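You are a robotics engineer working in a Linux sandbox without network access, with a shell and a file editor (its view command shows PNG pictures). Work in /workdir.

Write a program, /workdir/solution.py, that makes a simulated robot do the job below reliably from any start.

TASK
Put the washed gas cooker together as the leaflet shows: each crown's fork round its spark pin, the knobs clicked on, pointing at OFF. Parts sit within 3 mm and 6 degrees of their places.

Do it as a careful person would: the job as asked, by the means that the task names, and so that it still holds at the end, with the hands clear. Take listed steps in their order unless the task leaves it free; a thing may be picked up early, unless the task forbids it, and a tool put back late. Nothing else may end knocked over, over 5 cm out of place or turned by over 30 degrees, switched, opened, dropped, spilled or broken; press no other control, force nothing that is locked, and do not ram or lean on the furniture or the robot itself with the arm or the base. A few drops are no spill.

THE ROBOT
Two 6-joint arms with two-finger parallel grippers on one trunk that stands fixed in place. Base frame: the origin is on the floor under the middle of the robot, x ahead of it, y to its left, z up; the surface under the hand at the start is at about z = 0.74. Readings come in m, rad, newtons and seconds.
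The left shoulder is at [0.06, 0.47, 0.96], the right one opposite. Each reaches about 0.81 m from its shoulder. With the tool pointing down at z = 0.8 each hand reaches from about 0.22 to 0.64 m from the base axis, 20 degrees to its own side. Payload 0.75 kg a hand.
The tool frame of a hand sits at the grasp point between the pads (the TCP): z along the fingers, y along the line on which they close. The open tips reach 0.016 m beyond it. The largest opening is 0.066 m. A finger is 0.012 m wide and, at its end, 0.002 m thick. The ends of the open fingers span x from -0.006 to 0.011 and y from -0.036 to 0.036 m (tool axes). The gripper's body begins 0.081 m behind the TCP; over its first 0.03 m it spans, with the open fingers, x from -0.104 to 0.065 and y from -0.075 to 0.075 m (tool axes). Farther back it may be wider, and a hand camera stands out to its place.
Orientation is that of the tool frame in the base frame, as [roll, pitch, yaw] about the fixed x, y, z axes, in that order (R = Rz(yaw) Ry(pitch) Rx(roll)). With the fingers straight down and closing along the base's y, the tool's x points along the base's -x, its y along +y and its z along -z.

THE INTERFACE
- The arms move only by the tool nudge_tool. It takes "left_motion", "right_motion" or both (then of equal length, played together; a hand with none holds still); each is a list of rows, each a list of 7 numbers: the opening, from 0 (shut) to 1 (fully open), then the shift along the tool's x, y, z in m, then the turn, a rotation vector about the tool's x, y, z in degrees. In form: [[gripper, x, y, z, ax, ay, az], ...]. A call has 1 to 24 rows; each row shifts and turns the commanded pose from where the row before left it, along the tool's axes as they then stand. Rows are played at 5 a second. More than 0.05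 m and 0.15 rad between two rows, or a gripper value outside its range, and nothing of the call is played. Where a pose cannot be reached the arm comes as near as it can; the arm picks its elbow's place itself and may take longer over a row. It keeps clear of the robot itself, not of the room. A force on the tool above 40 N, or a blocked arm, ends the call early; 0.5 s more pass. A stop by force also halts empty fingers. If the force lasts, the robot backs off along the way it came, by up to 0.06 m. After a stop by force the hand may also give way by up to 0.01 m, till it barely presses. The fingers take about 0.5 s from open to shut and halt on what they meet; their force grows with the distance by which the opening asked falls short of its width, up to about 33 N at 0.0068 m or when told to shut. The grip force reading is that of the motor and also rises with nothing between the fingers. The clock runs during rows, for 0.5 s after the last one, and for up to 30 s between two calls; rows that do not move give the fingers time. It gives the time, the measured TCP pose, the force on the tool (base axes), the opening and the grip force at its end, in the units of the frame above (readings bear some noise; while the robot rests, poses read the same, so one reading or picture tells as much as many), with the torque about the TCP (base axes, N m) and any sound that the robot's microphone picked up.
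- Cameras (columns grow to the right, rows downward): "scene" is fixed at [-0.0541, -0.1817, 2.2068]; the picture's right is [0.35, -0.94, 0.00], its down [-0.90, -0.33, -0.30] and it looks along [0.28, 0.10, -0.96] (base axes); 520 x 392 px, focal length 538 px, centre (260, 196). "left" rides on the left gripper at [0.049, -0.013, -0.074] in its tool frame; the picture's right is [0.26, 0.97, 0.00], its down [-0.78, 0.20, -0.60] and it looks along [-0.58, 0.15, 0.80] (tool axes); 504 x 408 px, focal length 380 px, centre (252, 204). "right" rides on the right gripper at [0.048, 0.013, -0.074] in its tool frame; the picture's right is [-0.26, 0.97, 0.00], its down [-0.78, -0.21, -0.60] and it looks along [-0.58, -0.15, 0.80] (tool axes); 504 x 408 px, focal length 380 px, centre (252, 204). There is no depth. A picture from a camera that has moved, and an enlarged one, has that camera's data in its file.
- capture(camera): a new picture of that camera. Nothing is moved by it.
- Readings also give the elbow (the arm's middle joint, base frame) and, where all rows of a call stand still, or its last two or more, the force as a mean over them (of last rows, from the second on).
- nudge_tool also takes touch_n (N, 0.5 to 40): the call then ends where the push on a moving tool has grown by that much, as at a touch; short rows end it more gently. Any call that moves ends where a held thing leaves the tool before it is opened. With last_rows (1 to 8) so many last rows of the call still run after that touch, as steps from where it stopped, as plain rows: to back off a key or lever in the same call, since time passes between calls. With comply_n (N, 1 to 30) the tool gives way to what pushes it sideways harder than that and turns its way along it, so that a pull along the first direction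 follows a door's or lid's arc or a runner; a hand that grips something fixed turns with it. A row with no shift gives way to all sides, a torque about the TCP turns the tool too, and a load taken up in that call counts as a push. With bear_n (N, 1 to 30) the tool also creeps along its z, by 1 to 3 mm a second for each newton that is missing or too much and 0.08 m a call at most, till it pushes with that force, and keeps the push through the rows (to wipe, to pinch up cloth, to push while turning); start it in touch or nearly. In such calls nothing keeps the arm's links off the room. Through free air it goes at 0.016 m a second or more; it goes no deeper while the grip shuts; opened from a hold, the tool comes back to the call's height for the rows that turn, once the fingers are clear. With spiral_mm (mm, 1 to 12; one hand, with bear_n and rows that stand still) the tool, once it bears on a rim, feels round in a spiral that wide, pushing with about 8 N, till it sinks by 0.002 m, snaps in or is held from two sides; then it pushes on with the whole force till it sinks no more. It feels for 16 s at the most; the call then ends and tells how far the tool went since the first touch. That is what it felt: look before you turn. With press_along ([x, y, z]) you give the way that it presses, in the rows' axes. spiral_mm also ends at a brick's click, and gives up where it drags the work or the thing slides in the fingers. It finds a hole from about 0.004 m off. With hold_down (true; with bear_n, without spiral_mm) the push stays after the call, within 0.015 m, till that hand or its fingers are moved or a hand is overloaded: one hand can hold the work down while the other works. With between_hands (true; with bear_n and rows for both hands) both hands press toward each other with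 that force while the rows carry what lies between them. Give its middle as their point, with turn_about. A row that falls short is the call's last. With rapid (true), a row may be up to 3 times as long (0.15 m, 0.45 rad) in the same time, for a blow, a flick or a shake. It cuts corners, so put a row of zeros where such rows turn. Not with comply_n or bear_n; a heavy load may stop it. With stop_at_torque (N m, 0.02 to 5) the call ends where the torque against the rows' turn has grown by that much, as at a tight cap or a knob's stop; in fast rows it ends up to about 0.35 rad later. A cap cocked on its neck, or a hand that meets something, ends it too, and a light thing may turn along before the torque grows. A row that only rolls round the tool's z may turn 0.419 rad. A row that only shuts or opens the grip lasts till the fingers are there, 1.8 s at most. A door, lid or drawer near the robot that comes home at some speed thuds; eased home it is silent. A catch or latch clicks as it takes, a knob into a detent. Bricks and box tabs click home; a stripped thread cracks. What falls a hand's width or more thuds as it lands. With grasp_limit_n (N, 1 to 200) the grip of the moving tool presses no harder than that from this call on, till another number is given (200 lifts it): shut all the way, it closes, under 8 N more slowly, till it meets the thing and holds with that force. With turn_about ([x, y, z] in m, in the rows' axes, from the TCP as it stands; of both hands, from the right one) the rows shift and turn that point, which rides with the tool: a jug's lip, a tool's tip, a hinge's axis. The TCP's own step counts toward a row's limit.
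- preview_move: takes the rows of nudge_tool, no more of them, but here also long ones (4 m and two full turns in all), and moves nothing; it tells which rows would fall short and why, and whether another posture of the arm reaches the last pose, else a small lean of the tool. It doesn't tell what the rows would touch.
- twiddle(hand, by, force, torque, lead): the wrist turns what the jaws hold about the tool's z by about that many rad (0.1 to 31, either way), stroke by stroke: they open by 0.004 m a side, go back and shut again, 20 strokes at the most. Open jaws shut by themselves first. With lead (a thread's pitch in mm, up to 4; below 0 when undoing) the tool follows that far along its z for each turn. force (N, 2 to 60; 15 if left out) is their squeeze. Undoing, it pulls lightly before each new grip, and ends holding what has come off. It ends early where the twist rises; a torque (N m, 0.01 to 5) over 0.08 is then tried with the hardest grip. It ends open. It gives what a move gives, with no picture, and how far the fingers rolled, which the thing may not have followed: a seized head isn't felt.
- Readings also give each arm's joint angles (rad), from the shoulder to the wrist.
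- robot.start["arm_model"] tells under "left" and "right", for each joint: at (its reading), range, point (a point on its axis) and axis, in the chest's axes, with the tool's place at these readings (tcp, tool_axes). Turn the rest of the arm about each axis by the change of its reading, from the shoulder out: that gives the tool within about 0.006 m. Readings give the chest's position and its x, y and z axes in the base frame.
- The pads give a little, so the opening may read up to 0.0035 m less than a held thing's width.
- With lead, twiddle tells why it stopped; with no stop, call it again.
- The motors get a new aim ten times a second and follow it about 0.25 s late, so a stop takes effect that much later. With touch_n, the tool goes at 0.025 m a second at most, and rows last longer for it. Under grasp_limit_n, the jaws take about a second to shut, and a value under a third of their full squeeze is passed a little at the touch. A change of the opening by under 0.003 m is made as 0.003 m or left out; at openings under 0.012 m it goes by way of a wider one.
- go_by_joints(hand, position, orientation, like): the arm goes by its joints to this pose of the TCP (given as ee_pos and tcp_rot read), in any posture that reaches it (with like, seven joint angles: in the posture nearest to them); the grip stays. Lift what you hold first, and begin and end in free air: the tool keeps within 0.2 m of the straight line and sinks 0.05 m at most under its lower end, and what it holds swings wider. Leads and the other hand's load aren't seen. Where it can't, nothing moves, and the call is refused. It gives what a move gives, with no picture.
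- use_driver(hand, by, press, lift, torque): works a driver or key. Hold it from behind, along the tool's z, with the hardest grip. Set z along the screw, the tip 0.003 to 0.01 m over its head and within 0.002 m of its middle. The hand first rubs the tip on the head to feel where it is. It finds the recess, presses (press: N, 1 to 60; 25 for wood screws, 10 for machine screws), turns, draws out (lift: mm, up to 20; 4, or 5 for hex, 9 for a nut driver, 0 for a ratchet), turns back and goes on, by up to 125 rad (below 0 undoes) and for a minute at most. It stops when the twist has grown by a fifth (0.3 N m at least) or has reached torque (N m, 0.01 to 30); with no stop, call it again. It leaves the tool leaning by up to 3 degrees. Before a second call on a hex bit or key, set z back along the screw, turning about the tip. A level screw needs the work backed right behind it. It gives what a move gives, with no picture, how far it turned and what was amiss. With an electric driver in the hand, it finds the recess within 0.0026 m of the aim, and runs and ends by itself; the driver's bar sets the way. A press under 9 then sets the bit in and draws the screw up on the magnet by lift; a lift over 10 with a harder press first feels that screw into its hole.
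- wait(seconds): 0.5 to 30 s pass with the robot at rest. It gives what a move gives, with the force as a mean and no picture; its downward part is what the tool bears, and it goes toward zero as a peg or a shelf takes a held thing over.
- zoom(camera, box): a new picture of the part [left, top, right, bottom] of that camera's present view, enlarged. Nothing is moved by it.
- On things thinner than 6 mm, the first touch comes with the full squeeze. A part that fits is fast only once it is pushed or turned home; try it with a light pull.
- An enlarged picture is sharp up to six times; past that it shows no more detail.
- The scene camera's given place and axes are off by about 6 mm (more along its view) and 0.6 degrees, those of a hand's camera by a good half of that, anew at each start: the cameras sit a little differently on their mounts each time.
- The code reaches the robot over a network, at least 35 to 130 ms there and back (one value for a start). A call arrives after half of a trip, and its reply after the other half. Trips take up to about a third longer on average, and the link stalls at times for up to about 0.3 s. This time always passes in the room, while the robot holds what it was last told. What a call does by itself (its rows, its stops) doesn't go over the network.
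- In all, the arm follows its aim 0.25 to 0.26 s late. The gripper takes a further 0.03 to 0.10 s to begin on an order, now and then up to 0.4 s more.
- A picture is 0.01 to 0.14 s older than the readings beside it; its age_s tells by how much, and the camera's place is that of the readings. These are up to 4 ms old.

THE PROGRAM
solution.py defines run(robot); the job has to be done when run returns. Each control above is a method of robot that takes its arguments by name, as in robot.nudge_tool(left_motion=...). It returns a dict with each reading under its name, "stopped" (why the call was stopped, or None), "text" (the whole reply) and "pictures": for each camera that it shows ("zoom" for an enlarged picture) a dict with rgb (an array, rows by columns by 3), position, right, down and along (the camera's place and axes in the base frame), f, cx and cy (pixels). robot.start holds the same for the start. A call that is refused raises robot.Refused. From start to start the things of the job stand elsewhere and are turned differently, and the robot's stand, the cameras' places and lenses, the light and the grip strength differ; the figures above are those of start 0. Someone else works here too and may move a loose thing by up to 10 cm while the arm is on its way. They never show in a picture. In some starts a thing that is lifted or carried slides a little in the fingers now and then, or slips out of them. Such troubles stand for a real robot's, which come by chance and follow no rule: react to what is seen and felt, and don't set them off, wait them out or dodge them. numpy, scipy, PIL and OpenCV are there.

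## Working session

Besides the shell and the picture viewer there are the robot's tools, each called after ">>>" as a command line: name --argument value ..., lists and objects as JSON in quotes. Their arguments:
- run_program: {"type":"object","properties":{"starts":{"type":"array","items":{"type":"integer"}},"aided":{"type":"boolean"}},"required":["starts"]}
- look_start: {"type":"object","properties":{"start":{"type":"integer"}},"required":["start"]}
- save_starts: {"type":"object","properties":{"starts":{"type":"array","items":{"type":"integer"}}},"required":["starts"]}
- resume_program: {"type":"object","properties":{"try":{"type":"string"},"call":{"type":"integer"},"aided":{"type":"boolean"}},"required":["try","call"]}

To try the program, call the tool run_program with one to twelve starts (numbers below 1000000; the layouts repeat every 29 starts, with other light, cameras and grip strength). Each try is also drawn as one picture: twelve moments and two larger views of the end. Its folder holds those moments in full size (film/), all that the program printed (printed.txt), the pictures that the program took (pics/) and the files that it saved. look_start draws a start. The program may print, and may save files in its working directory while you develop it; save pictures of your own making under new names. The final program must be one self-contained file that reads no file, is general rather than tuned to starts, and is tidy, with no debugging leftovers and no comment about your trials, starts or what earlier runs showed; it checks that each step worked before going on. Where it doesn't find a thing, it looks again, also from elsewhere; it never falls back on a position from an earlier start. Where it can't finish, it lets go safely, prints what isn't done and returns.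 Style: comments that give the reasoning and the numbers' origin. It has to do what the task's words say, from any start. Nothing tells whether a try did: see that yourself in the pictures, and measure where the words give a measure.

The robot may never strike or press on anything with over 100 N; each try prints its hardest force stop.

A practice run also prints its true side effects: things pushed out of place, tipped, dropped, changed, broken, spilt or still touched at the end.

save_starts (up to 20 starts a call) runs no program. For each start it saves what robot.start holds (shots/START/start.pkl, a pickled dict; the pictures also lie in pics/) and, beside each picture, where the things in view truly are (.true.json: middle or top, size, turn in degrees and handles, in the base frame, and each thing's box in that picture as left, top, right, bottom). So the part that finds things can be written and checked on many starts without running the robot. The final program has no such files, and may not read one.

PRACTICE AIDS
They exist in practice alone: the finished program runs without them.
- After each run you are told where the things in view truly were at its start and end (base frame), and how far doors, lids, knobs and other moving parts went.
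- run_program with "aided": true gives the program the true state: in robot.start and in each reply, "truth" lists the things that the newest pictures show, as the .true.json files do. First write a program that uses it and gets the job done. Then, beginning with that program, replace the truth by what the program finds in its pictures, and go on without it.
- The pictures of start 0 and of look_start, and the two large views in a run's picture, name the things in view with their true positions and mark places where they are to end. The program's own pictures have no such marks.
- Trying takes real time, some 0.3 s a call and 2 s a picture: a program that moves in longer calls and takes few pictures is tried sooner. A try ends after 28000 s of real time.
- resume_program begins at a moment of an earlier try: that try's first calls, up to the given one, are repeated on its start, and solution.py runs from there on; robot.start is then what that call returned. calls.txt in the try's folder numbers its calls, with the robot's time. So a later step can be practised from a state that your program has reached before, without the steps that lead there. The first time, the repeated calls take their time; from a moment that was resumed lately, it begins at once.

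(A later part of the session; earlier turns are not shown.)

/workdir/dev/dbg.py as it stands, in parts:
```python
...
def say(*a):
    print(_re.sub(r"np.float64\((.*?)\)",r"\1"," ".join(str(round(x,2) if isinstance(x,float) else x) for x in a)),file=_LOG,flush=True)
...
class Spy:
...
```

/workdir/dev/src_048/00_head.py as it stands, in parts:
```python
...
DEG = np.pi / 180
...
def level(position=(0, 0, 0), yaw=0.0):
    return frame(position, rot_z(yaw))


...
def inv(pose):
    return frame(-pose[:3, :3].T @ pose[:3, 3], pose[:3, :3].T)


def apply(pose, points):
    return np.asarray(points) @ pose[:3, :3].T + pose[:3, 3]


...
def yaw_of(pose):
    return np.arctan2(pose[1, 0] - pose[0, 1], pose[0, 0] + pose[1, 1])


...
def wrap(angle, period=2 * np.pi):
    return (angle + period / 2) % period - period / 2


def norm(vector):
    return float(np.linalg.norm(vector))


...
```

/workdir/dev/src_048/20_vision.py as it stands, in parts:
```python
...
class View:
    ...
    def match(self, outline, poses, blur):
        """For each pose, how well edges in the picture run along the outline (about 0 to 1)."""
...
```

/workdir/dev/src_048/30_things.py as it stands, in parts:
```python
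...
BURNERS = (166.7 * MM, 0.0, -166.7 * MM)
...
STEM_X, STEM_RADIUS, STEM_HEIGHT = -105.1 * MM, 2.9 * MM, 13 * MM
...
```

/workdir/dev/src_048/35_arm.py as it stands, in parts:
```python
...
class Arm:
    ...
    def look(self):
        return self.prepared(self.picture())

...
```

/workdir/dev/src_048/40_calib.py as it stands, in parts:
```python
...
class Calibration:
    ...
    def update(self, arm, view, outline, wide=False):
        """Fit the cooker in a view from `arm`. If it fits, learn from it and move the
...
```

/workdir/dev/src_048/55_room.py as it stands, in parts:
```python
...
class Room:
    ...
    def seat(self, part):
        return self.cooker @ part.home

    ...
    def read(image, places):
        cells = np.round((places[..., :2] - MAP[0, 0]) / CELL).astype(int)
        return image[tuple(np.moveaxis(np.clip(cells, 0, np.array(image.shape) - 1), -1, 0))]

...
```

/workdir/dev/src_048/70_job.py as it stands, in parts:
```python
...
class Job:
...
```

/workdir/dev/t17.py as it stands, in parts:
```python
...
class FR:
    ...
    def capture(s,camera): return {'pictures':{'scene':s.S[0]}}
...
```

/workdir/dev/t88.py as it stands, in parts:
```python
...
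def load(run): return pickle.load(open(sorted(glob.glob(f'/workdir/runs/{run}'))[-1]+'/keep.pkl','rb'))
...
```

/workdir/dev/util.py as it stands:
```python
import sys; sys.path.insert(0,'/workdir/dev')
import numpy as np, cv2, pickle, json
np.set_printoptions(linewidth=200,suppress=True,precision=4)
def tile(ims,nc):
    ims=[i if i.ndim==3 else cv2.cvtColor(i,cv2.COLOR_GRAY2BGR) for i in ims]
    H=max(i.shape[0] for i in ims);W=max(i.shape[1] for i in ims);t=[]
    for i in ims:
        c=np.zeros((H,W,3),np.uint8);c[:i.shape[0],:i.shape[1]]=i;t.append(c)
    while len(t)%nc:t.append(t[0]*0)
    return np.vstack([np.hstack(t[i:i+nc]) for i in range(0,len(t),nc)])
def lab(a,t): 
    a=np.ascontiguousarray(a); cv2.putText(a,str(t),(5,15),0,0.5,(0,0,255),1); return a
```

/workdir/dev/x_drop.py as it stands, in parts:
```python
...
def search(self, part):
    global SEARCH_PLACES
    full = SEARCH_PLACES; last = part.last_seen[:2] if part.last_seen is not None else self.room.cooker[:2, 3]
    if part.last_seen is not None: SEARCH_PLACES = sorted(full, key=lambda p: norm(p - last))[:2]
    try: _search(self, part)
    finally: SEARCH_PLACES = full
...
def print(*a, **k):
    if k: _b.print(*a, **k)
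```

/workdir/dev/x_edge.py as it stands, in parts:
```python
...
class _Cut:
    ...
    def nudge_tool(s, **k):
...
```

View /workdir/dev/a.png

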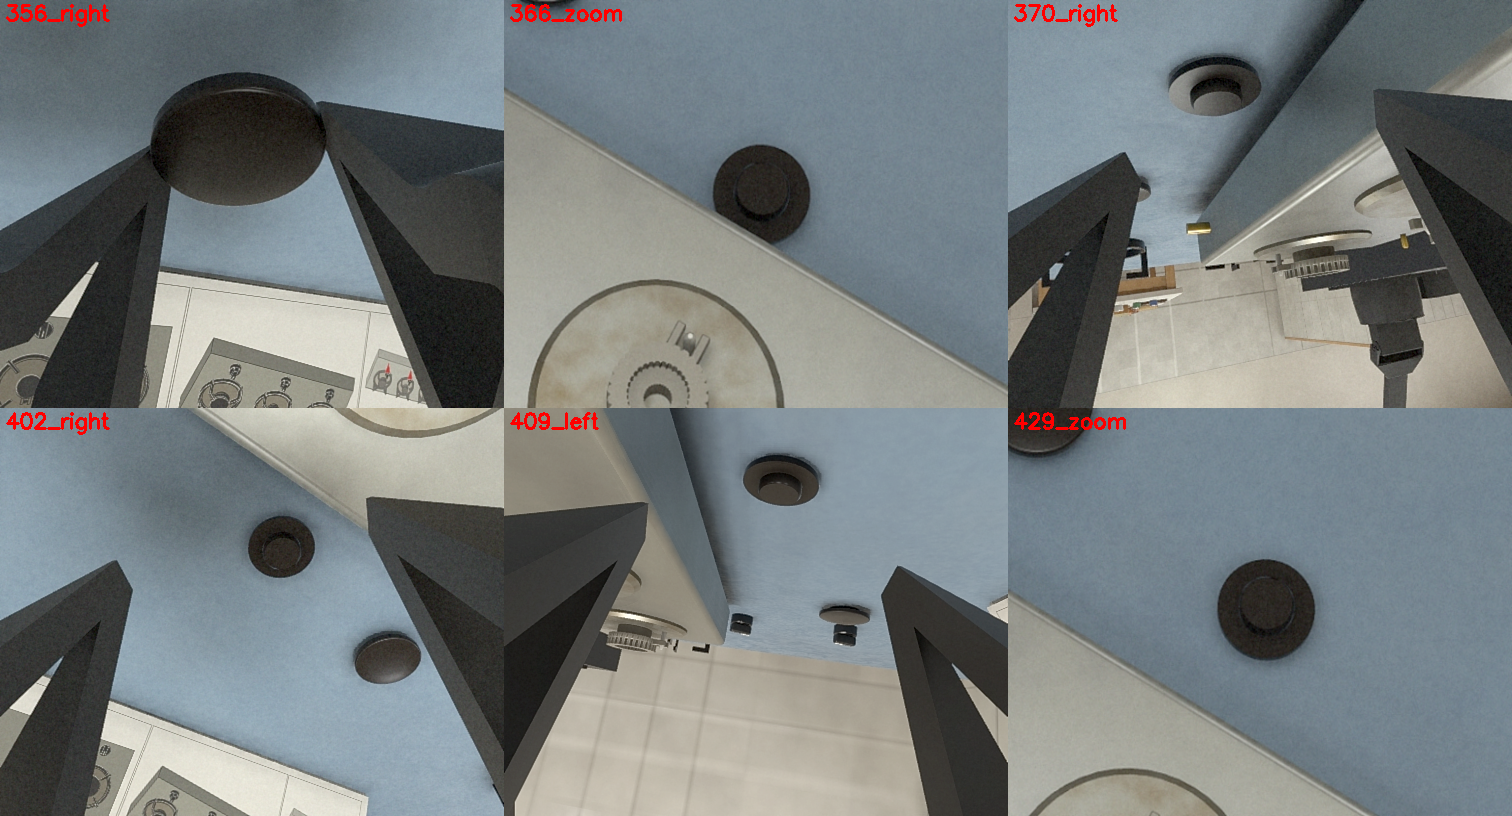

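```bash
cd /workdir/dev; ls *.py *.sh | tr '\n' ' '; echo; cat build.sh; cat x_drop.py; echo ----; grep -a -h "^DROP" ../runs/04[1-8]_*/log.txt | python -c "
import sys,re,collections
c=collections.defaultdict(list)
for l in sys.stdin:
    m=re.match(r'DROP (.*?) at .*-> (.*)',l)
    t=re.search(r'\], (\d+)\)',m.group(2)); c[m.group(1).split()[-1]].append(int(t.group(1)) if t else -1)
for k,v in c.items(): print(k,len(v),sorted(v))
"; grep -a "^DROP.*1[6-8][0-9])" ../runs/04[1-8]_*/log.txt | cut -c1-150
```

```text
ba.py ba2.py ba3.py build.sh dbg.py e10.py e11.py e12.py e13.py e14.py e15.py e2.py e3.py e4.py e5.py e6.py e7.py e8.py e9.py ed.py ev.py fing.py geo.py kin.py lay.py lg.sh lib7.py lint.py mont.py off.py off2.py offs.py ov.py p1.py p2.py p3.py p4.py p5.py st.py t1.py t10.py t11.py t12.py t13.py t14.py t15.py t16.py t17.py t18.py t18b.py t19.py t2.py t20.py t21.py t22.py t23.py t24.py t25.py t26.py t27.py t28.py t29.py t3.py t30.py t31.py t32.py t33.py t34.py t35.py t36.py t4.py t40.py t41.py t42.py t43.py t44.py t45.py t46.py t5.py t50.py t51.py t52.py t53.py t54.py t55.py t56.py t57.py t6.py t60.py t61.py t62.py t63.py t64.py t65.py t7.py t8.py t80.py t81.py t82.py t83.py t84.py t85.py t86.py t87.py t88.py t89.py t9.py t90.py t91.py tile.py tr.py util.py vis0.py x_drop.py x_edge.py x_tip.py 
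#!/bin/bash
cd /workdir
if [ "$1" = final ]; then cat dev/src/*.py | grep -v '#DBG$' > solution.py; else cat dev/src/*.py dev/dbg.py "$@" > solution.py; fi
python -m py_compile solution.py && wc -l solution.py
# ---- stress test: let go of parts somewhere on their way
TROUBLES_PER_PART = 4
_rng = None
_keep = keep
def keep(tag, *a):
    if tag in ('search', 'findT', 'find', 'seen') and len(_KEEP) < 60 and _R[0].hot: _keep(tag, *a, _R[0].truth)
Spy.hot = False
_follow, _travel, _search, _recover = Hand.follow, Hand.travel, Job.search, Job.recover
class _Cut:
    def __init__(s, hand, cut): s.r, s.hand, s.cut = hand.robot, hand, cut
    def __getattr__(s, n): return getattr(s.r, n)
    def nudge_tool(s, **k):
        key = s.hand.side + '_motion'; rows = k[key]
        if s.cut >= len(rows) - 1:
            s.cut = max(0, s.cut - len(rows)); return s.r.nudge_tool(**k)
        rows = [[min(1., (s.hand.width + 12 * MM) / FULL_OPENING) if i >= s.cut else r[0], *r[1:]] for i, r in enumerate(rows)][:s.cut + 2]
        s.hand.robot = s.r; s.hand.grip = rows[-1][0]
        s.hand._take(s.r.nudge_tool(**{key: rows})); s.hand.settle(); s.hand.set_grip(0)
        p = s.hand.part; p.fell = (s.hand.pose @ s.hand.held)[:3, 3]; _R[0].hot = True
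        raise Trouble('dropped')
def follow(self, poses):
    if getattr(self, 'doom', 0):
        self.doom = 0; r = self.robot; self.robot = _Cut(self, int(_rng.integers(1, max(2, len(poses) - 3))))
        try: return _follow(self, poses)
        finally: self.robot = r
    _follow(self, poses)
def travel(self, goal):
    global _rng
    _rng = _rng or np.random.default_rng(int(abs(self.room.cooker[0, 3]) * 1e7) % 100000)
    if self.part and not getattr(self.part, 'dropped', 0) and norm((goal - self.pose)[:2, 3]) > 0.08 and _rng.random() < 0.6:
        self.part.dropped = self.doom = 1
    _travel(self, goal)
def recover(self, part):
    _recover(self, part)
    if getattr(part, 'fell', None) is not None:
        c = [x for x in _R[0].truth if all(w in x['name'] for w in part.name.split())]
        others = [p.pose[:2, 3] for p in self.parts if p is not part and p.name == part.name and p.pose is not None]
        c = [x for x in c if not any(norm(o - x['centre'][:2]) < .012 for o in others)]
        x = min(c, key=lambda x: norm(part.fell[:2] - x['centre'][:2])) if c else None
        say('DROP', part.name, 'at', (part.fell / MM).round(), '->', x and (x['centre'], x['tilt']))
        part.fell = None
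        if not x or x['tilt'] > 60:
            part.troubles = 99
            if x: part.pose = level((*x['centre'][:2], self.room.floor(np.array(x['centre']))))
def search(self, part):
    global SEARCH_PLACES
    full = SEARCH_PLACES; last = part.last_seen[:2] if part.last_seen is not None else self.room.cooker[:2, 3]
    if part.last_seen is not None: SEARCH_PLACES = sorted(full, key=lambda p: norm(p - last))[:2]
    try: _search(self, part)
    finally: SEARCH_PLACES = full
Hand.travel, Hand.follow, Job.search, Job.recover = travel, follow, search, recover
_step = Job.step
def step(self, parts):
    if len(parts) > 3: return True
    ok = _step(self, [p for p in parts if not isinstance(p, Cap) or self.parts[SIZES.index(p.size)].seated])
    _R[0].hot = False
    for p in parts:
        if not p.seated and p.troubles: say('FAILED', p.name)
    if not ok:
        for h in self.hands: h.empty()
    return True
Job.step = step
import builtins as _b
def print(*a, **k):
    if k: _b.print(*a, **k)
----
../runs/044_start12/log.txt:DROP small crown at [359. -50. 850.] -> ([0.451, -0.04, 0.75], 180)
../runs/047_start11/log.txt:DROP medium crown at [517. -20. 822.] -> ([0.517, 0.065, 0.75], 180)
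../runs/047_start20/log.txt:DROP medium crown at [514.   7. 815.] -> ([0.576, 0.076, 0.75], 180)
../runs/047_start20/log.txt:DROP large crown at [ 511. -144.  826.] -> ([0.496, -0.085, 0.75], 180)
../runs/047_start23/log.txt:DROP large crown at [454.  -8. 824.] -> ([0.502, -0.004, 0.75], 180)
../runs/048_start5/log.txt:DROP small crown at [430. 104. 850.] -> ([0.527, 0.115, 0.75], 180)Traceback (most recent call last):
  File "<string>", line 6, in <module>
    t=re.search(r'\], (\d+)\)',m.group(2)); c[m.group(1).split()[-1]].append(int(t.group(1)) if t else -1)
                               ^^^^^^^
AttributeError: 'NoneType' object has no attribute 'group'
```

```bash
cd /workdir/dev; cat off.py; cat ed.py; cat ov.py; cat lg.sh; tail -25 ../runs/045_*/solution.py
```

```text
from util import *
import glob,time
exec(''.join(l for f in sorted(glob.glob('/workdir/dev/src/*.py')) for l in open(f) if not l.rstrip().endswith('#DBG')))
class Fake:
    def __init__(s,start): s.start=start
def NOM(h): return frame([.0486,.0129*(1 if h=='right' else -1),-.0738],Rotation.from_euler('xyz',[-36.65,0,90+14.83*(1 if h=='right' else -1)],degrees=True).as_matrix())
def overlay(v,outline,pose,a=None,col=(0,0,255),k=1):
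    if a is None: a=cv2.resize((255*(v.rgb[:,:,::-1]/255.)**.6).astype(np.uint8),None,fx=k,fy=k,interpolation=cv2.INTER_CUBIC)
    P,_=outline(apply(inv(pose),v.camera[:3,3])); uv=v.pixels(apply(pose,P))
    for u in np.round((uv[v.is_free(uv)]+.5)*k-.5).astype(int): a[u[1],u[0]]=col
    return a
def T6(p): return (to_twist(p)*[1e3,1e3,1e3,57.3,57.3,57.3]).round(1)
def mkview(d):
    g=d['given']; v=View(dict(rgb=d['rgb'],f=d['f'],cx=d['centre'][0]+.5,cy=d['centre'][1]+.5,right=g[:3,0],down=g[:3,1],along=g[:3,2],position=g[:3,3]))
    v.camera=d['camera']; v.free=np.unpackbits(d['free'])[:v.free.size].reshape(v.free.shape).copy(); v.reading=d['reading']; return v
def mk(n):
    w=n.split(); return {'crown':lambda:Crown(w[0]),'cap':lambda:Cap(w[0]),'knob':Knob,'support':Support}[w[-1]]()
def kept(run):
    K=pickle.load(open(sorted(glob.glob(f'/workdir/runs/{run}*'))[-1]+'/keep.pkl','rb'))
    return {a[0]:(tag,*a[1:]) for tag,a in K if isinstance(a[0],int)},K
def sub(p,a,b,n=1):
    p='/workdir/dev/src/'+[f for f in __import__('os').listdir('/workdir/dev/src') if f.startswith(p)][0]; s=open(p).read(); assert s.count(a)==n,(p,a,s.count(a)); open(p,'w').write(s.replace(a,b))
def between(p,a,b,new):
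    p='/workdir/dev/src/'+[f for f in __import__('os').listdir('/workdir/dev/src') if f.startswith(p)][0]; s=open(p).read(); assert s.count(a)==1,(p,a,s.count(a)); i=s.index(a); j=s.index(b,i+len(a)) if b else len(s); open(p,'w').write(s[:i]+new+s[j:])
import sys,cv2,glob; sys.path.insert(0,'/workdir/dev')
from util import *
d=sorted(glob.glob('/workdir/runs/'+sys.argv[1]+'*'))[-1]; ids=[]
for a in sys.argv[3:]:
    ids+=list(range(int(a.split('-')[0]),int(a.split('-')[-1])+1))
cv2.imwrite('/workdir/dev/a.png',tile([cv2.imread(f'{d}/o{i:03d}.jpg') for i in ids],int(sys.argv[2])))
#!/bin/bash
# lg.sh RUN [from-pattern] [grep -v pattern]
d=$(ls -d /workdir/runs/$1* | tail -1)
sed -n "/${2:-final cost\|relay cost}/,\$p" $d/log.txt | tr -s ' ' | sed 's/\[ /[/g' | grep -v '^ File\|^ *[~^]*$' | awk '/^ de /{l=l"|"substr($0,5); next} {if(l){print " de" l; l=""}; print}' | grep -v "${3:-xxxx}" | cut -c1-${4:-400}
def run(robot):
    s = robot.start
    for k in s:
        if k.startswith('left') or k in ('stopped', 'time'):
            print(k, s[k])
```

```bash
cd /workdir/dev; for r in 041 042 043 044 047 048; do echo "== $r"; grep -a -h "^DROP" ../runs/${r}_*/log.txt | python -c "
import sys,re,collections
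c=collections.defaultdict(list)
for l in sys.stdin:
    m=re.match(r'DROP (.*?) at .*-> (.*)',l)
    if not m: continue
    t=re.search(r'\], (\d+)\)',m.group(2)); c[m.group(1).split()[-1]].append(int(t.group(1)) if t else -1)
for k,v in c.items(): print(k,len(v),sorted(v))
"; done; grep -a -h "left the tool" ../runs/0{3[5-9],40,49}_*/log.txt | grep -a TROUBLE | awk '{print $2,$3}' | sort | uniq -c;  grep -a -h "left the tool\|not seen in" ../runs/050_*/printed.txt | cut -c1-70; python - <<'EOF'
import pickle
s=pickle.load(open('/workdir/shots/0/start.pkl','rb'))
print(s['arm_model']['left'])
EOF
```

```text
== 041
== 042
== 043
crown 12 [0, 0, 0, 0, 0, 0, 0, 0, 0, 6, 33, 33]
cap 5 [0, 0, 0, 0, 10]
support 7 [-1, -1, 4, 4, 4, 4, 4]
knob 12 [-1, -1, 0, 0, 0, 0, 0, 0, 0, 0, 90, 90]
== 044
crown 10 [0, 0, 0, 0, 2, 3, 32, 33, 33, 180]
knob 31 [-1, -1, -1, -1, 0, 0, 0, 0, 0, 0, 0, 0, 0, 0, 0, 0, 0, 0, 0, 0, 0, 0, 0, 90, 90, 90, 90, 128, 128, 128, 128]
== 047
crown 32 [0, 0, 0, 0, 0, 0, 0, 0, 0, 0, 0, 0, 0, 0, 0, 0, 0, 0, 0, 2, 3, 3, 3, 7, 33, 41, 54, 54, 180, 180, 180, 180]
cap 12 [0, 0, 0, 0, 0, 0, 0, 0, 0, 0, 0, 0]
support 18 [-1, 0, 0, 0, 0, 0, 0, 0, 0, 0, 0, 0, 14, 18, 41, 44, 47, 57]
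== 048
crown 14 [0, 0, 0, 0, 0, 0, 0, 0, 2, 4, 33, 33, 33, 180]
support 18 [-1, -1, 0, 38, 40, 40, 41, 41, 42, 44, 44, 45, 45, 46, 47, 48, 48, 110]
      2 large cap
      2 large crown
      3 medium cap
      3 medium crown
      4 pot support
      1 small crown
small cap: the right arm stopped: stopped in row 16 (right hand): the 
large cap: the left arm stopped: stopped in row 14 (left hand): the he
medium cap: the right arm stopped: stopped in row 4 (right hand): the 
small cap: the left arm stopped: stopped in row 12 (left hand): the he
{'at': [0.88942, 0.20996, 0.0, 1.4022, -0.00017, 1.5413, 0.88855], 'range': [[-3.05433, 3.05433], [-1.81514, 1.22173], [0.0, 0.0], [0.03491, 3.10669], [-3.05433, 3.05433], [-1.8326, 2.19911], [-3.05433, 3.05433]], 'point': [[0.06, 0.47, -0.048], [0.06, 0.47, 0.0], [0.06, 0.47, 0.0], [0.1361, 0.3762, 0.281], [0.2619, 0.221, 0.2727], [0.3249, 0.1434, 0.2686], [0.3241, 0.1444, 0.1638]], 'axis': [[0.0, 0.0, -1.0], [0.7767, 0.6299, 0.0], [0.0, 0.0, 0.0], [0.7767, 0.6299, 0.0], [-0.6293, 0.776, 0.0414], [0.7767, 0.6299, 0.0002], [0.0074, -0.0095, 0.9999]], 'slides': [False, False, False, False, False, False, False], 'tcp': [0.3235, 0.1453, 0.0688], 'tool_axes': [[-1.0, 0.0, 0.0066], [0.0, 1.0, 0.0095], [-0.0066, 0.0095, -0.9999]]}
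```

```bash
cd /workdir/runs/050_start102; python - <<'EOF'
import glob,re
pics=[f[5:-4] for f in sorted(glob.glob('pics/*.png'),key=lambda f:int(re.findall(r'\d+',f)[0])) if not f.startswith('pics/000')]
L=[l.split() for l in open('calls.txt')]
print(len(pics),sum(l[3] in('capture','zoom') for l in L))
k=0;out=[]
for l in L:
    n=int(l[0]); s=''
    if l[3] in('capture','zoom'): s=pics[k] if k<len(pics) else '?'; k+=1
    if 355<n<470: out.append(f"{n}:{l[1]}:{s or l[3][:3]}")
print(' '.join(out))
EOF
cat ../045_*/printed.txt | cut -c1-200 | head; ls -d ../045* ../046*
```

```text
232 232
356:603.4:nud 357:605.4:nud 358:606.2:go_ 359:611.6:nud 360:612.5:nud 361:612.5:402_right 362:642.3:nud 363:643.1:nud 364:644.0:go_ 365:649.5:nud 366:651.1:nud 367:651.2:409_left 368:668.4:nud 369:670.8:nud 370:671.8:nud 371:672.6:nud 372:673.4:nud 373:674.2:nud 374:675.0:nud 375:675.8:nud 376:676.6:nud 377:677.4:nud 378:678.2:nud 379:679.1:go_ 380:680.7:nud 381:682.3:nud 382:684.9:nud 383:690.3:nud 384:691.7:nud 385:691.8:428_scene 386:692.0:429_zoom 387:698.2:go_ 388:703.6:nud 389:705.0:nud 390:705.1:433_left 391:712.9:nud 392:713.7:nud 393:714.5:nud 394:715.3:nud 395:716.1:nud 396:717.0:nud 397:717.8:nud 398:718.6:nud 399:719.4:nud 400:720.8:nud 401:722.2:nud 402:722.3:445_left 403:727.9:nud 404:733.3:nud 405:734.8:nud 406:735.8:nud 407:736.6:nud 408:737.4:nud 409:738.2:nud 410:739.0:nud 411:739.9:nud 412:740.7:nud 413:741.5:nud 414:742.4:nud 415:743.2:nud 416:744.0:nud 417:744.8:nud 418:745.7:nud 419:746.5:nud 420:747.3:nud 421:748.1:nud 422:749.0:go_ 423:750.4:nud 424:751.8:nud 425:753.8:nud 426:753.9:470_left 427:760.4:nud 428:761.2:go_ 429:765.6:nud 430:765.7:474_right 431:767.0:nud 432:768.0:nud 433:768.8:nud 434:769.6:nud 435:770.4:nud 436:771.2:nud 437:772.0:nud 438:772.9:nud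 439:773.7:nud 440:775.1:nud 441:776.5:nud 442:776.6:487_right 443:782.2:nud 444:783.2:nud 445:783.3:490_right 446:784.5:nud 447:785.8:nud 448:786.6:nud 449:787.4:nud 450:787.5:495_right 451:788.5:nud 452:789.3:nud 453:790.1:nud 454:793.1:nud 455:796.1:nud 456:799.2:nud 457:802.2:nud 458:802.3:503_right 459:805.4:nud 460:808.5:nud 461:811.5:nud 462:811.6:507_right 463:814.7:nud 464:817.8:nud 465:819.1:nud 466:819.2:512_right 467:820.5:nud 468:821.5:nud 469:822.4:nud
stopped None
time 154.2
left_ee_pos [0.6934, 0.2969, 0.7916]
left_tcp_rot [3.098, 0.36, 2.197]
left_contact_force [-11.9, 2.2, 5.8]
left_moment [0.15, 0.32, -0.04]
left_width 0.0599
left_grasp_force 0.1
left_joint angles [0.206, 1.185, 0.0, 0.517, 0.225, 1.15, -0.794]
left_elbow [0.354, 0.409, 1.0179]
../045_start2
../046_start2
```

```bash
cd /workdir/runs/050_start102; python - <<'EOF'
import glob,re
pics=[f[5:-4] for f in sorted(glob.glob('pics/*.png'),key=lambda f:int(re.findall(r'\d+',f)[0])) if not f.startswith('pics/000')]
L=[l.split() for l in open('calls.txt')]
k=0;out=[]
for l in L:
    n=int(l[0]); s=''
    if l[3] in('capture','zoom'): s=pics[k] if k<len(pics) else '?'; k+=1
    if 305<n<362: out.append(f"{n}:{l[1]}:{s or l[3][:3]}")
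print(' '.join(out))
EOF
cd /workdir/dev; grep -n "#DBG" src/*.py | cut -c1-210
```

```text
306:522.4:nud 307:523.2:nud 308:524.0:nud 309:524.8:nud 310:525.6:nud 311:526.4:nud 312:527.2:nud 313:528.0:nud 314:528.8:nud 315:529.7:go_ 316:531.1:nud 317:532.5:nud 318:532.6:356_right 319:537.0:nud 320:537.8:go_ 321:538.6:go_ 322:540.2:nud 323:541.6:nud 324:543.7:nud 325:549.1:nud 326:549.2:365_scene 327:549.4:366_zoom 328:558.8:go_ 329:564.2:nud 330:566.1:nud 331:566.2:370_right 332:575.0:nud 333:576.6:nud 334:577.7:nud 335:578.5:nud 336:579.3:nud 337:580.2:nud 338:581.0:nud 339:581.8:nud 340:582.6:nud 341:583.4:nud 342:584.2:nud 343:585.1:nud 344:585.9:nud 345:586.7:nud 346:587.5:nud 347:588.3:nud 348:589.1:nud 349:589.9:nud 350:590.7:nud 351:591.5:nud 352:592.4:go_ 353:594.0:nud 354:595.4:nud 355:598.0:nud 356:603.4:nud 357:605.4:nud 358:606.2:go_ 359:611.6:nud 360:612.5:nud 361:612.5:402_right
src/32_parts.py:115:        note('fallen', self, found, level((*place, floors[0])), view)  #DBG
src/32_parts.py:126:        say('  OFF SEAT', T6(off)[:5], self.turn_from(seat, self.pose) / DEG)  #DBG
src/32_parts.py:208:        say('  OFF SEAT', T6(inv(seat) @ self.pose))  #DBG
src/35_arm.py:122:            say('   REFUSED settle', _tb.format_exc()[-200:])  #DBG
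src/35_arm.py:140:            keep('lag', self.side, self.joints(self.command), self.joints(self.reading), self.force, self.reply[self.side + '_moment'], bool(self.reply['stopped']))  #DBG
src/35_arm.py:164:        before = self.joints(self.reading), self.joints(self.command)  #DBG
src/35_arm.py:171:        keep('follow', self.side, before, np.array([self.joints(c) for c in commands]), self.joints(self.reading), (self.pose - poses[-1])[:3, 3])  #DBG
src/35_arm.py:184:                say('    lean out')  #DBG
src/35_arm.py:232:            say(f'    de {(here - goal) / MM} f{self.force[2]:.0f} {"w" * int(due[0])}{"e" * int(due[2])}')  #DBG
src/35_arm.py:241:                say('    WOUND', (self.joints(self.command) + SAG - self.joints(self.reading)) / DEG, self.force)  #DBG
src/50_survey.py:28:    say('  cooker fit', found.hits, found.share, T6(found.pose))  #DBG
src/50_survey.py:82:        note('align', None, found, room.cooker, view, outline)  #DBG
src/50_survey.py:105:        keep('map', strange, foreign, room.relief, ~cooker | room.on_cooker(MAP))  #DBG
src/55_room.py:242:            say('   rakes', room.parts.index(tool), round(turn / DEG), length, f'{move.cost:.1f} {after:.1f}')  #DBG
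src/60_hand.py:57:                say('  detour', round(max(norm((a - b)[:3, 3]) for a, b in zip(path, poses)) / MM), round(risk(poses) * 1e3, 1), round(risk(path) * 1e3, 1))  #DBG
src/60_hand.py:59:        say('  detour none', strain)  #DBG
src/60_hand.py:82:        keep('scout', self.look())  #DBG
src/60_hand.py:100:        note('find' if found is standing else 'findT', part, found, part.pose, view)  #DBG
src/60_hand.py:115:        say('  at grasp', T6(inv(grasp) @ self.pose), 'tip', (apply(self.pose, TIP) - apply(grasp, TIP)) / MM, self.force)  #DBG
src/60_hand.py:127:            say('    shove', lack / MM, self.force)  #DBG
src/60_hand.py:139:        say('  raked', T6(inv(shifted(move.target, stroke)) @ self.pose @ self.held), self.force)  #DBG
src/60_hand.py:153:        say('  width', round(self.width / MM, 1), move.grip.width / MM)  #DBG
src/60_hand.py:179:        note('held', part, found, self.held, view)  #DBG
src/60_hand.py:194:        note('cooker', None, Fit(self.room.cooker, 0, found.hits, found.share, 1), cooker, view, cooker_outline(self.room.sizes))  #DBG
src/60_hand.py:209:        say('  opened', (self.pose - grasp)[:3, 3] / MM)  #DBG
src/60_hand.py:255:            say('  hover', T6(inv(self.cooker @ home) @ self.pose @ self.held))  #DBG
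src/60_hand.py:266:        say('  end', T6(inv(self.cooker @ home) @ self.pose @ self.held))  #DBG
src/60_hand.py:279:        say('  mouth', T6(inv(target) @ self.pose @ self.held))  #DBG
src/60_hand.py:294:            say('    stir', T6(inv(target) @ self.pose @ self.held), self.force)  #DBG
src/60_hand.py:306:                say('    sink', T6(inv(target) @ self.pose @ self.held), self.force)  #DBG
src/60_hand.py:316:                say('  press', self.force, (self.pose @ self.held)[:3, 3] / MM, self.heard)  #DBG
src/60_hand.py:326:        note('check', part, found, part.pose, view)  #DBG
src/70_job.py:41:        say('  mounts', [(round(m.share, 2), (m.pose[:3, 3] / MM).round(1).tolist()) for m in mounts])  #DBG
src/70_job.py:65:        say('  sizes', self.room.sizes, hits.round().tolist(), [round(f.share, 2) for f in fits])  #DBG
src/70_job.py:91:                keep('zoom', view, guess)  #DBG
src/70_job.py:101:        say('  blob', guess[:2, 3] / MM, [(p.name[0] + p.name[-3:], round(f.share, 2), round(f.merit)) for p, f in fits.items()])  #DBG
src/70_job.py:105:            note('seen', part, fits[part], guess, view)  #DBG
src/70_job.py:132:            keep('search', view, part.name)  #DBG
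src/70_job.py:174:        say(part.name, hand.side, 'final' if final else 'relay', f'cost {move.cost:.1f} lean {np.arccos(-move.grasp[2, 2]) / DEG:.0f} grip {[*thing.grips, *thing.shoves].index(move.grip)} t={h
src/70_job.py:189:            say('  anew', move.arm.side, final, f'cost {move.cost:.1f} lean {np.arccos(-move.grasp[2, 2]) / DEG:.0f}', T6(inv(aimed) @ aim_of(move)))  #DBG
src/70_job.py:250:                say('TROUBLE', part.name, trouble if isinstance(trouble, Trouble) else _tb.format_exc())  #DBG
src/70_job.py:291:        say('TROUBLE crash', _tb.format_exc())  #DBG
```

```bash
cd /workdir/dev; python - <<'EOF'
import pickle
s=pickle.load(open('/workdir/shots/0/start.pkl','rb'))
print({k:s['arm_model'][k]['point'][1] for k in ('left','right')})
EOF
cat > x_resume.py <<'EOF'
# ---- dev: go on from the middle of an earlier try; what is seated is taken from the truth
_getattr = Spy.__getattr__
_WATCH = {}
def _spy(s, name):
    f = _getattr(s, name)
    def g(**k):
        o = f(**k)
        for t in o.get('truth') or []:
            if 'cooker' in t['name'] or t['tilt'] > 60 or t['name'] in _WATCH:
                now = (t['centre'], t['yaw'], t['tilt']); old = _WATCH.get(t['name'])
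                if old is None or norm(np.subtract(old[0], now[0])) > .0015 or abs(old[2] - now[2]) > 3:
                    if not any(w in t['name'] for w in ('knob', 'support')):
                        _WATCH[t['name']] = now; say('   TRUE', s.n, name, t['name'], *now)
        return o
    return g
Spy.__getattr__ = _spy
_init = Job.__init__
def init(self, robot):
    st = dict(robot.start); pics = {side: robot.capture(camera=side)['pictures'][side] for side in ('left', 'right')}
    st.update(robot.wait(seconds=0.5)); st['pictures'] = pics
    st.setdefault('arm_model', {side: {'point': [None, [0.06, y, 0]]} for side, y in (('left', .47), ('right', -.47))})
    robot.start = st
    _init(self, robot)
    for h in self.hands: h.grip = 1.0
Job.__init__ = init
_calibrate = Job.calibrate
def calibrate(self, scout):
    _calibrate(self, scout)
    self.scene.look(); T = list(_R[0].truth)
    ck = next(t for t in T if 'cooker' in t['name']); a = ck['yaw'] * DEG
    true = level((ck['centre'][0] - .012 * np.sin(a), ck['centre'][1] + .012 * np.cos(a), .798), a + np.pi / 2)
    if abs(wrap(yaw_of(true) - yaw_of(self.room.cooker))) > 1: say('cooker turned round?')
    for t in T:
        c = apply(inv(true), t['centre']); w = t['name'].split()
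        if c[2] > .012 and t['tilt'] < 5 and 'cooker' not in w:
            k = int(np.argmin(abs(np.array(BURNERS) - c[1])))
            if abs(BURNERS[k] - c[1]) < .005 and abs(c[0] - STEM_X * ('knob' in w)) < .009:
                p = next(p for p in self.parts if all(x in w for x in p.name.split()) and not p.seated)
                if p.size and self.room.sizes[k] != p.size:
                    j = self.room.sizes.index(p.size); self.room.sizes[j], self.room.sizes[k] = self.room.sizes[k], p.size
                p.home = level((STEM_X * isinstance(p, Knob), BURNERS[k], p.rise)); p.pose = self.room.seat(p)
                p.seated = p.measured = p.clicked = p.given = True; say('given', p.name, k)
Job.calibrate = calibrate
_step0 = Job.step
def step(self, parts):
    if len(parts) > 3 or isinstance(parts[0], (Support, Knob)): return True
    parts = [p for p in parts if not getattr(p, 'given', 0)]
    return _step0(self, parts) if parts else True
Job.step = step
import builtins as _b
def print(*a, **k):
    if k or not str(a[0]).startswith('Not done'): _b.print(*a, **k)
EOF
cat > x_tmp.py <<'EOF'
TROUBLES_PER_PART = 2
MOVES_PER_STEP = 5
EOF
./build.sh dev/x_resume.py dev/x_tmp.py
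```

```text
{'left': [0.06, 0.47, 0.0], 'right': [0.06, -0.47, 0.0]}
2186 solution.py
```

>>> resume_program --try "050_start102" --call 325 --aided true

```text
start 102: the program ran to its end; ended at 919 s after 238 calls; force stops 0; side effects: none; picture: runs/051_start102/film.png
truly, at the start (base frame, m): table-top gas cooker middle [0.371, -0.048, 0.781], turned -91.0 degrees; large flame crown middle [0.568, -0.189, 0.75], turned 101.0 degrees; large flame cap middle [0.584, -0.277, 0.746], turned -175.0 degrees; round pot support middle [0.372, 0.368, 0.763], turned 131.0 degrees; small flame crown middle [0.642, 0.178, 0.75], turned 145.0 degrees; small flame cap middle [0.562, -0.073, 0.746], turned 94.0 degrees; round pot support middle [0.579, 0.344, 0.763], turned 122.0 degrees; medium flame crown middle [0.648, 0.047, 0.75], turned 125.0 degrees; medium flame cap middle [0.55, 0.096, 0.746], turned 64.0 degrees; round pot support middle [0.322, -0.479, 0.763], turned 34.0 degrees; gas knob middle [0.323, -0.356, 0.753], turned -57.0 degrees; gas knob middle [0.451, -0.37, 0.753], turned -117.0 degrees; gas knob middle [0.597, -0.356, 0.753], turned 69.0 degrees
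truly, at the end (base frame, m): table-top gas cooker middle [0.371, -0.048, 0.781], turned -91.0 degrees; large flame crown middle [0.392, 0.116, 0.815], turned -92.0 degrees; large flame cap middle [0.584, -0.277, 0.746], turned -175.0 degrees; round pot support middle [0.372, 0.368, 0.763], turned 131.0 degrees; small flame crown middle [0.389, -0.049, 0.815], turned -90.0 degrees; small flame cap middle [0.381, -0.049, 0.832], turned -173.0 degrees; round pot support middle [0.579, 0.344, 0.763], turned 122.0 degrees; medium flame crown middle [0.386, -0.214, 0.815], turned -92.0 degrees; medium flame cap middle [0.38, -0.214, 0.826], turned 31.0 degrees; round pot support middle [0.322, -0.479, 0.763], turned 34.0 degrees; gas knob middle [0.323, -0.356, 0.753], turned -57.0 degrees; gas knob middle [0.451, -0.37, 0.753], turned -117.0 degrees; gas knob middle [0.597, -0.356, 0.753], turned 69.0 degrees
```

```bash
cd /workdir/dev; ./lg.sh 051 given "blob\|stir" 330 | head -70
```

```text
given large crown 0
given small crown 1
given medium crown 2
 [2/c44] seen small cap share 0.98 hits 60 [1.6 0.3 -0. -0. 0. 0. ]
 [3/c45] seen large cap share 0.94 hits 75 [1.5 -0.9 0.2 -0. -0. -0. ]
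 [4/c46] seen knob share 0.72 hits 137 [-0.9 -0.4 0.1 -0. -0. 159.8]
 [5/c47] seen medium cap share 0.94 hits 75 [-0.3 1.6 0.1 -0. -0. -0. ]
 [6/c48] seen knob share 0.78 hits 145 [-0.8 0.9 0.1 -0. 0. -28.7]
 [7/c49] seen knob share 0.86 hits 155 [1. -0.6 0.1 -0. 0. 32.5]
 [8/c50] seen pot support share 0.42 hits 191 [0.8 1.7 0.6 0.2 -0.2 32.2]
 [9/c51] seen pot support share 0.46 hits 206 [-0.4 1. 0.6 0.1 -0.2 41. ]
 [10/c52] seen pot support share 0.54 hits 209 [0.1 -1.4 0.6 -0. -0.1 34. ]
small cap right relay cost 12.4 lean 43 grip 7 t=648 
 [11/c56] find small cap share 0.86 hits 69 [-2.6 -0.2 -3.9 0.5 0.4 -0. ]
 anew right False cost 14.9 lean 40 [1.2 2.3 3.8 -0. 2.5 -0. ]
 de|[3.1 -0.1 29.4] f3 we|[1.9 2.1 20.9] f5 e|[5.3 4.6 16.2] f5 |[4.7 4.4 13.8] f4 e|[4.6 4.4 11.8] f3 e|[1.9 3.2 8.7] f3 w|[1.4 2.4 7.2] f4 |[-0.5 1.9 3.6] f4 w|[-0.5 2. 3.6] f6 w|[-0.5 1.9 3.6] f5 w|[-0.3 1.9 3.6] f4 w|[-0.4 2. 3.6] f5 w|[-0.4 1.9 3.6] f5 w|[-0.3 1.9 3.6] f4 w
 WOUND [-0.8 0.6 0.1 -0.6 0.2 0.3] [5. 7.7 3.8]
 at grasp [-3.4 -0.7 -1.7 -0.1 -0.8 0.5] tip [-0.3 1.9 3.6] [5. 7.7 3.8]
 shove [21.3 34.5 0.3] [5. 7.7 3.8]
 shove [16.8 33.3 0.4] [-0.9 -3.2 12.5]
 TRUE 74 nudge_tool small flame cap [0.509, -0.031, 0.746] 15.0 180
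 shove [7.5 27.9 0.5] [-14.1 -16.5 18.8]
 TRUE 75 nudge_tool small flame cap [0.514, -0.022, 0.746] 19.0 180
 shove [-0.4 20.3 0.7] [-15.2 -17.3 14.2]
 TRUE 76 nudge_tool small flame cap [0.518, -0.009, 0.746] 17.0 180
 shove [-0.5 4.3 -1.1] [-14.8 -13.3 7. ]
 TRUE 77 nudge_tool small flame cap [0.519, -0.006, 0.746] 18.0 180
 shove [-4.3 2. -1.8] [9.7 0.1 9.7]
 opened [0. -0.7 -0.2]
 [12/c84] find small cap share 0.84 hits 49 [-3.9 -4.4 -4.1 -0.2 0.3 -0. ]
small cap right relay cost 16.6 lean 40 grip 1 t=698 
 [13/c86] find small cap share 0.84 hits 68 [0.8 1.4 0.2 0.5 0.1 0. ]
 de|[-1.6 -1.2 19.7] f4 e|[3.4 3. 15.3] f5 |[2.5 3.1 12.2] f4 |[2.3 2.3 8.4] f4 |[1.9 2.2 5.9] f5 |[1.2 2.3 4.3] f3 |[1.2 2.3 4.2] f8 |[1.4 2.2 3.9] f13 
 at grasp [-4. -1.6 -1.7 0. -0.2 0.5] tip [1.4 2.2 3.9] [-18.6 -15. 12.9]
 TRUE 97 nudge_tool small flame cap [0.521, -0.006, 0.746] 18.0 180
 width 41.7 43.0
 TRUE 98 nudge_tool small flame cap [0.524, -0.005, 0.782] 18.0 179
 [14/c99] held small cap share 0.60 hits 35 [1.7 -1.8 1.7 1.8 -8.3 0. ]
 detour 152 11.1 7.2
 TRUE 100 nudge_tool small flame cap [0.502, -0.145, 0.836] -23.0 144
 TRUE 101 nudge_tool small flame cap [0.316, -0.136, 0.84] -142.0 155
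 TRUE 102 nudge_tool small flame cap [0.285, -0.14, 0.85] -172.0 172
 TRUE 103 nudge_tool small flame cap [0.288, -0.135, 0.845] -171.0 171
 de|[3.2 6. 39. ] f4 e
 TRUE 104 nudge_tool small flame cap [0.287, -0.137, 0.838] -171.0 171
 de|[2.6 4.1 32. ] f2 e
 TRUE 105 nudge_tool small flame cap [0.289, -0.132, 0.834] -171.0 171
 de|[4.6 8.5 27.9] f0 
 TRUE 106 nudge_tool small flame cap [0.289, -0.132, 0.83] -171.0 171
 de|[4.5 8.2 23.8] f1 
 TRUE 107 nudge_tool small flame cap [0.289, -0.133, 0.826] -171.0 172
 de|[4. 7.2 19.3] f1 
 TRUE 108 nudge_tool small flame cap [0.288, -0.134, 0.822] -171.0 172
 de|[3.6 6.3 15.1] f2 
 TRUE 109 nudge_tool small flame cap [0.288, -0.135, 0.817] -171.0 172
 de|[3.1 5.1 10.7] f1 
 TRUE 110 nudge_tool small flame cap [0.287, -0.136, 0.814] -171.0 172
 de|[2.7 4.2 7.4] f2 
 TRUE 111 nudge_tool small flame cap [0.287, -0.137, 0.811] -171.0 173
 de|[2.3 3.1 4.3] f2 
 TRUE 112 nudge_tool small flame cap [0.286, -0.138, 0.807] -171.0 173
 de|[1.4 1.5 0.3] f3 |[1.4 1.5 0.2] f6 |[1.5 1.5 0.3] f11 
 TRUE 116 nudge_tool small flame cap [0.286, -0.138, 0.804] -171.0 180
 opened [1.3 -0.1 0.8]
 [15/c119] find small cap share 0.98 hits 79 [0.4 0.8 -5.9 -1.6 0.3 -0. ]
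small cap right final cost 0.0 lean 0 grip 0 t=747 
 [16/c122] find small cap share 0.97 hits 78 [0.7 -1.5 0.2 0.1 -0.5 0. ]
 de|[0.8 -0.3 18.9] f2 e|[3.3 3.7 14.8] f2 |[3.3 2.7 11.3] f2 |[2.5 1.7 7.2] f2 |[2.2 2. 5.2] f4 |[2.1 1.4 3.8] f8 |[2.1 1.5 3.6] f12 |[2.1 1.4 3.6] f18 
 at grasp [-2.9 -0.7 -3.5 -0. 1.7 -0.1] tip [2.1 1.4 3.6] [-5. -9.2 17.6]
 width 41.7 43.0
```

```bash
cd /workdir; cat > solution.py <<'EOF'
def run(robot):
    def show(tag):
        r = robot.capture(camera="scene")
        print(tag, round(r.get("right_width", -1), 4), [(t["name"], t["centre"]) for t in r["truth"] if "cooker" in t["name"]])
    print(robot.start["right_width"], robot.start["right_ee_pos"])
    show("before")
    r = robot.nudge_tool(right_motion=[[1, 0, 0, 0, 0, 0, 0]] * 3)
    print(r["right_width"], r["right_ee_pos"], r["right_contact_force"])
    show("opened")
EOF
```

```text
(no output)
```

>>> resume_program --try "050_start102" --call 352 --aided true

```text
start 102: the program ran to its end; ended at 594 s after 3 calls; force stops 0; side effects: gs body is still touched; picture: runs/052_start102/film.png
truly, at the start (base frame, m): table-top gas cooker middle [0.371, -0.048, 0.781], turned -91.0 degrees; large flame crown middle [0.568, -0.189, 0.75], turned 101.0 degrees; large flame cap middle [0.584, -0.277, 0.746], turned -175.0 degrees; round pot support middle [0.372, 0.368, 0.763], turned 131.0 degrees; small flame crown middle [0.642, 0.178, 0.75], turned 145.0 degrees; small flame cap middle [0.562, -0.073, 0.746], turned 94.0 degrees; round pot support middle [0.579, 0.344, 0.763], turned 122.0 degrees; medium flame crown middle [0.648, 0.047, 0.75], turned 125.0 degrees; medium flame cap middle [0.55, 0.096, 0.746], turned 64.0 degrees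; round pot support middle [0.322, -0.479, 0.763], turned 34.0 degrees; gas knob middle [0.323, -0.356, 0.753], turned -57.0 degrees; gas knob middle [0.451, -0.37, 0.753], turned -117.0 degrees; gas knob middle [0.597, -0.356, 0.753], turned 69.0 degrees
truly, at the end (base frame, m): table-top gas cooker middle [0.361, -0.052, 0.781], turned -94.0 degrees; large flame crown middle [0.389, 0.112, 0.815], turned -94.0 degrees; large flame cap middle [0.584, -0.277, 0.746], turned -175.0 degrees; round pot support middle [0.372, 0.368, 0.763], turned 131.0 degrees; small flame crown middle [0.378, -0.053, 0.815], turned -92.0 degrees; small flame cap middle [0.51, -0.028, 0.746], turned 23.0 degrees; round pot support middle [0.579, 0.344, 0.763], turned 122.0 degrees; medium flame crown middle [0.368, -0.218, 0.815], turned -92.0 degrees; medium flame cap middle [0.55, 0.096, 0.746], turned 64.0 degrees; round pot support middle [0.322, -0.479, 0.763], turned 34.0 degrees; gas knob middle [0.323, -0.356, 0.753], turned -57.0 degrees; gas knob middle [0.451, -0.37, 0.753], turned -117.0 degrees; gas knob middle [0.597, -0.356, 0.753], turned 69.0 degrees; leaflet middle [0.81, 0.01, 0.873], turned -93.0 degrees
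0.0 [0.4949, -0.0683, 0.7577]
before -1 [('table-top gas cooker', [0.371, -0.048, 0.781])]
0.0647 [0.502, -0.071, 0.7585] [6.2, 2.9, 0.8]
opened -1 [('table-top gas cooker', [0.361, -0.052, 0.781])]
```

```bash
cd /workdir/dev; sed -n '/^class Crown/,/^class Support/p' src/32_parts.py | head -5; python - <<'EOF'
import cv2,glob,numpy as np,re
from util import *
ims=[]
for r in ['047_start11','047_start20','047_start23','044_start12','048_start5']:
    L=open(f'/workdir/runs/{r}/log.txt').read().split('\n')
    for i,l in enumerate(L):
        if l.startswith('DROP') and '180)' in l:
            print(r,l); print('   ',[x[:90] for x in L[max(0,i-3):i]])
            m=[re.search(r'\[(\d+)/c(\d+)\] seen',x) for x in L[max(0,i-3):i]]; m=[x for x in m if x]
            if m: ims.append(cv2.imread(f'/workdir/runs/{r}/o{int(m[-1].group(1)):03d}.jpg'))
cv2.imwrite('a.png',tile([cv2.resize(a,(420,420)) for a in ims],3))
EOF
```

```text
class Crown(Part):
    kind, round_solids = "crown", 2
    # Round the pin the fork has under 6 degrees of play; beside it, it would be over 15 off.
    slack = 9 * DEG
    # It has nearly the colour of the cooker's top.
047_start11 DROP medium crown at [517. -20. 822.] -> ([0.517, 0.065, 0.75], 180)
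    ["  blob [ 946. -264.] [('mown', 0.05, -130)]", "  blob [ 946. -484.] [('mown', 0.05, -129)]", "  blob [ 946. -428.] [('mown', 0.06, -126)]"]
047_start20 DROP medium crown at [514.   7. 815.] -> ([0.576, 0.076, 0.75], 180)
    ["  blob [ 266. -360.] [('port', 0.05, -136)]", "  blob [ 402. -652.] [('port', 0.01, -125)]", "  blob [266. -56.] [('port', 0.09, -113)]"]
047_start20 DROP large crown at [ 511. -144.  826.] -> ([0.496, -0.085, 0.75], 180)
    ["  blob [ 398. -340.] [('port', 0.08, -90)]", "  blob [890. 132.] [('port', 0.04, -121)]", "  blob [ 402. -652.] [('port', 0.01, -123)]"]
047_start23 DROP large crown at [454.  -8. 824.] -> ([0.502, -0.004, 0.75], 180)
    ["  blob [366. 412.] [('sown', 0.13, -90)]", "  blob [330. 372.] [('sown', 0.12, -46)]", "  blob [ 282. -320.] [('sown', 0.12, -91)]"]
044_start12 DROP small crown at [359. -50. 850.] -> ([0.451, -0.04, 0.75], 180)
    ["  blob [486. 332.] [('sown', 0.13, -92)]", "  blob [330. 304.] [('sown', 0.13, -94)]", "  blob [526. 288.] [('sown', 0.09, -115)]"]
048_start5 DROP small crown at [430. 104. 850.] -> ([0.527, 0.115, 0.75], 180)
    ["  blob [354. 428.] [('sown', 0.16, -80)]", "  blob [ 374. -308.] [('sown', 0.12, -94)]", "  blob [274. 404.] [('sown', 0.12, -96)]"]Traceback (most recent call last):
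  File "<stdin>", line 11, in <module>
  File "/workdir/dev/util.py", line 6, in tile
    H=max(i.shape[0] for i in ims);W=max(i.shape[1] for i in ims);t=[]
ValueError: max() iterable argument is empty
```

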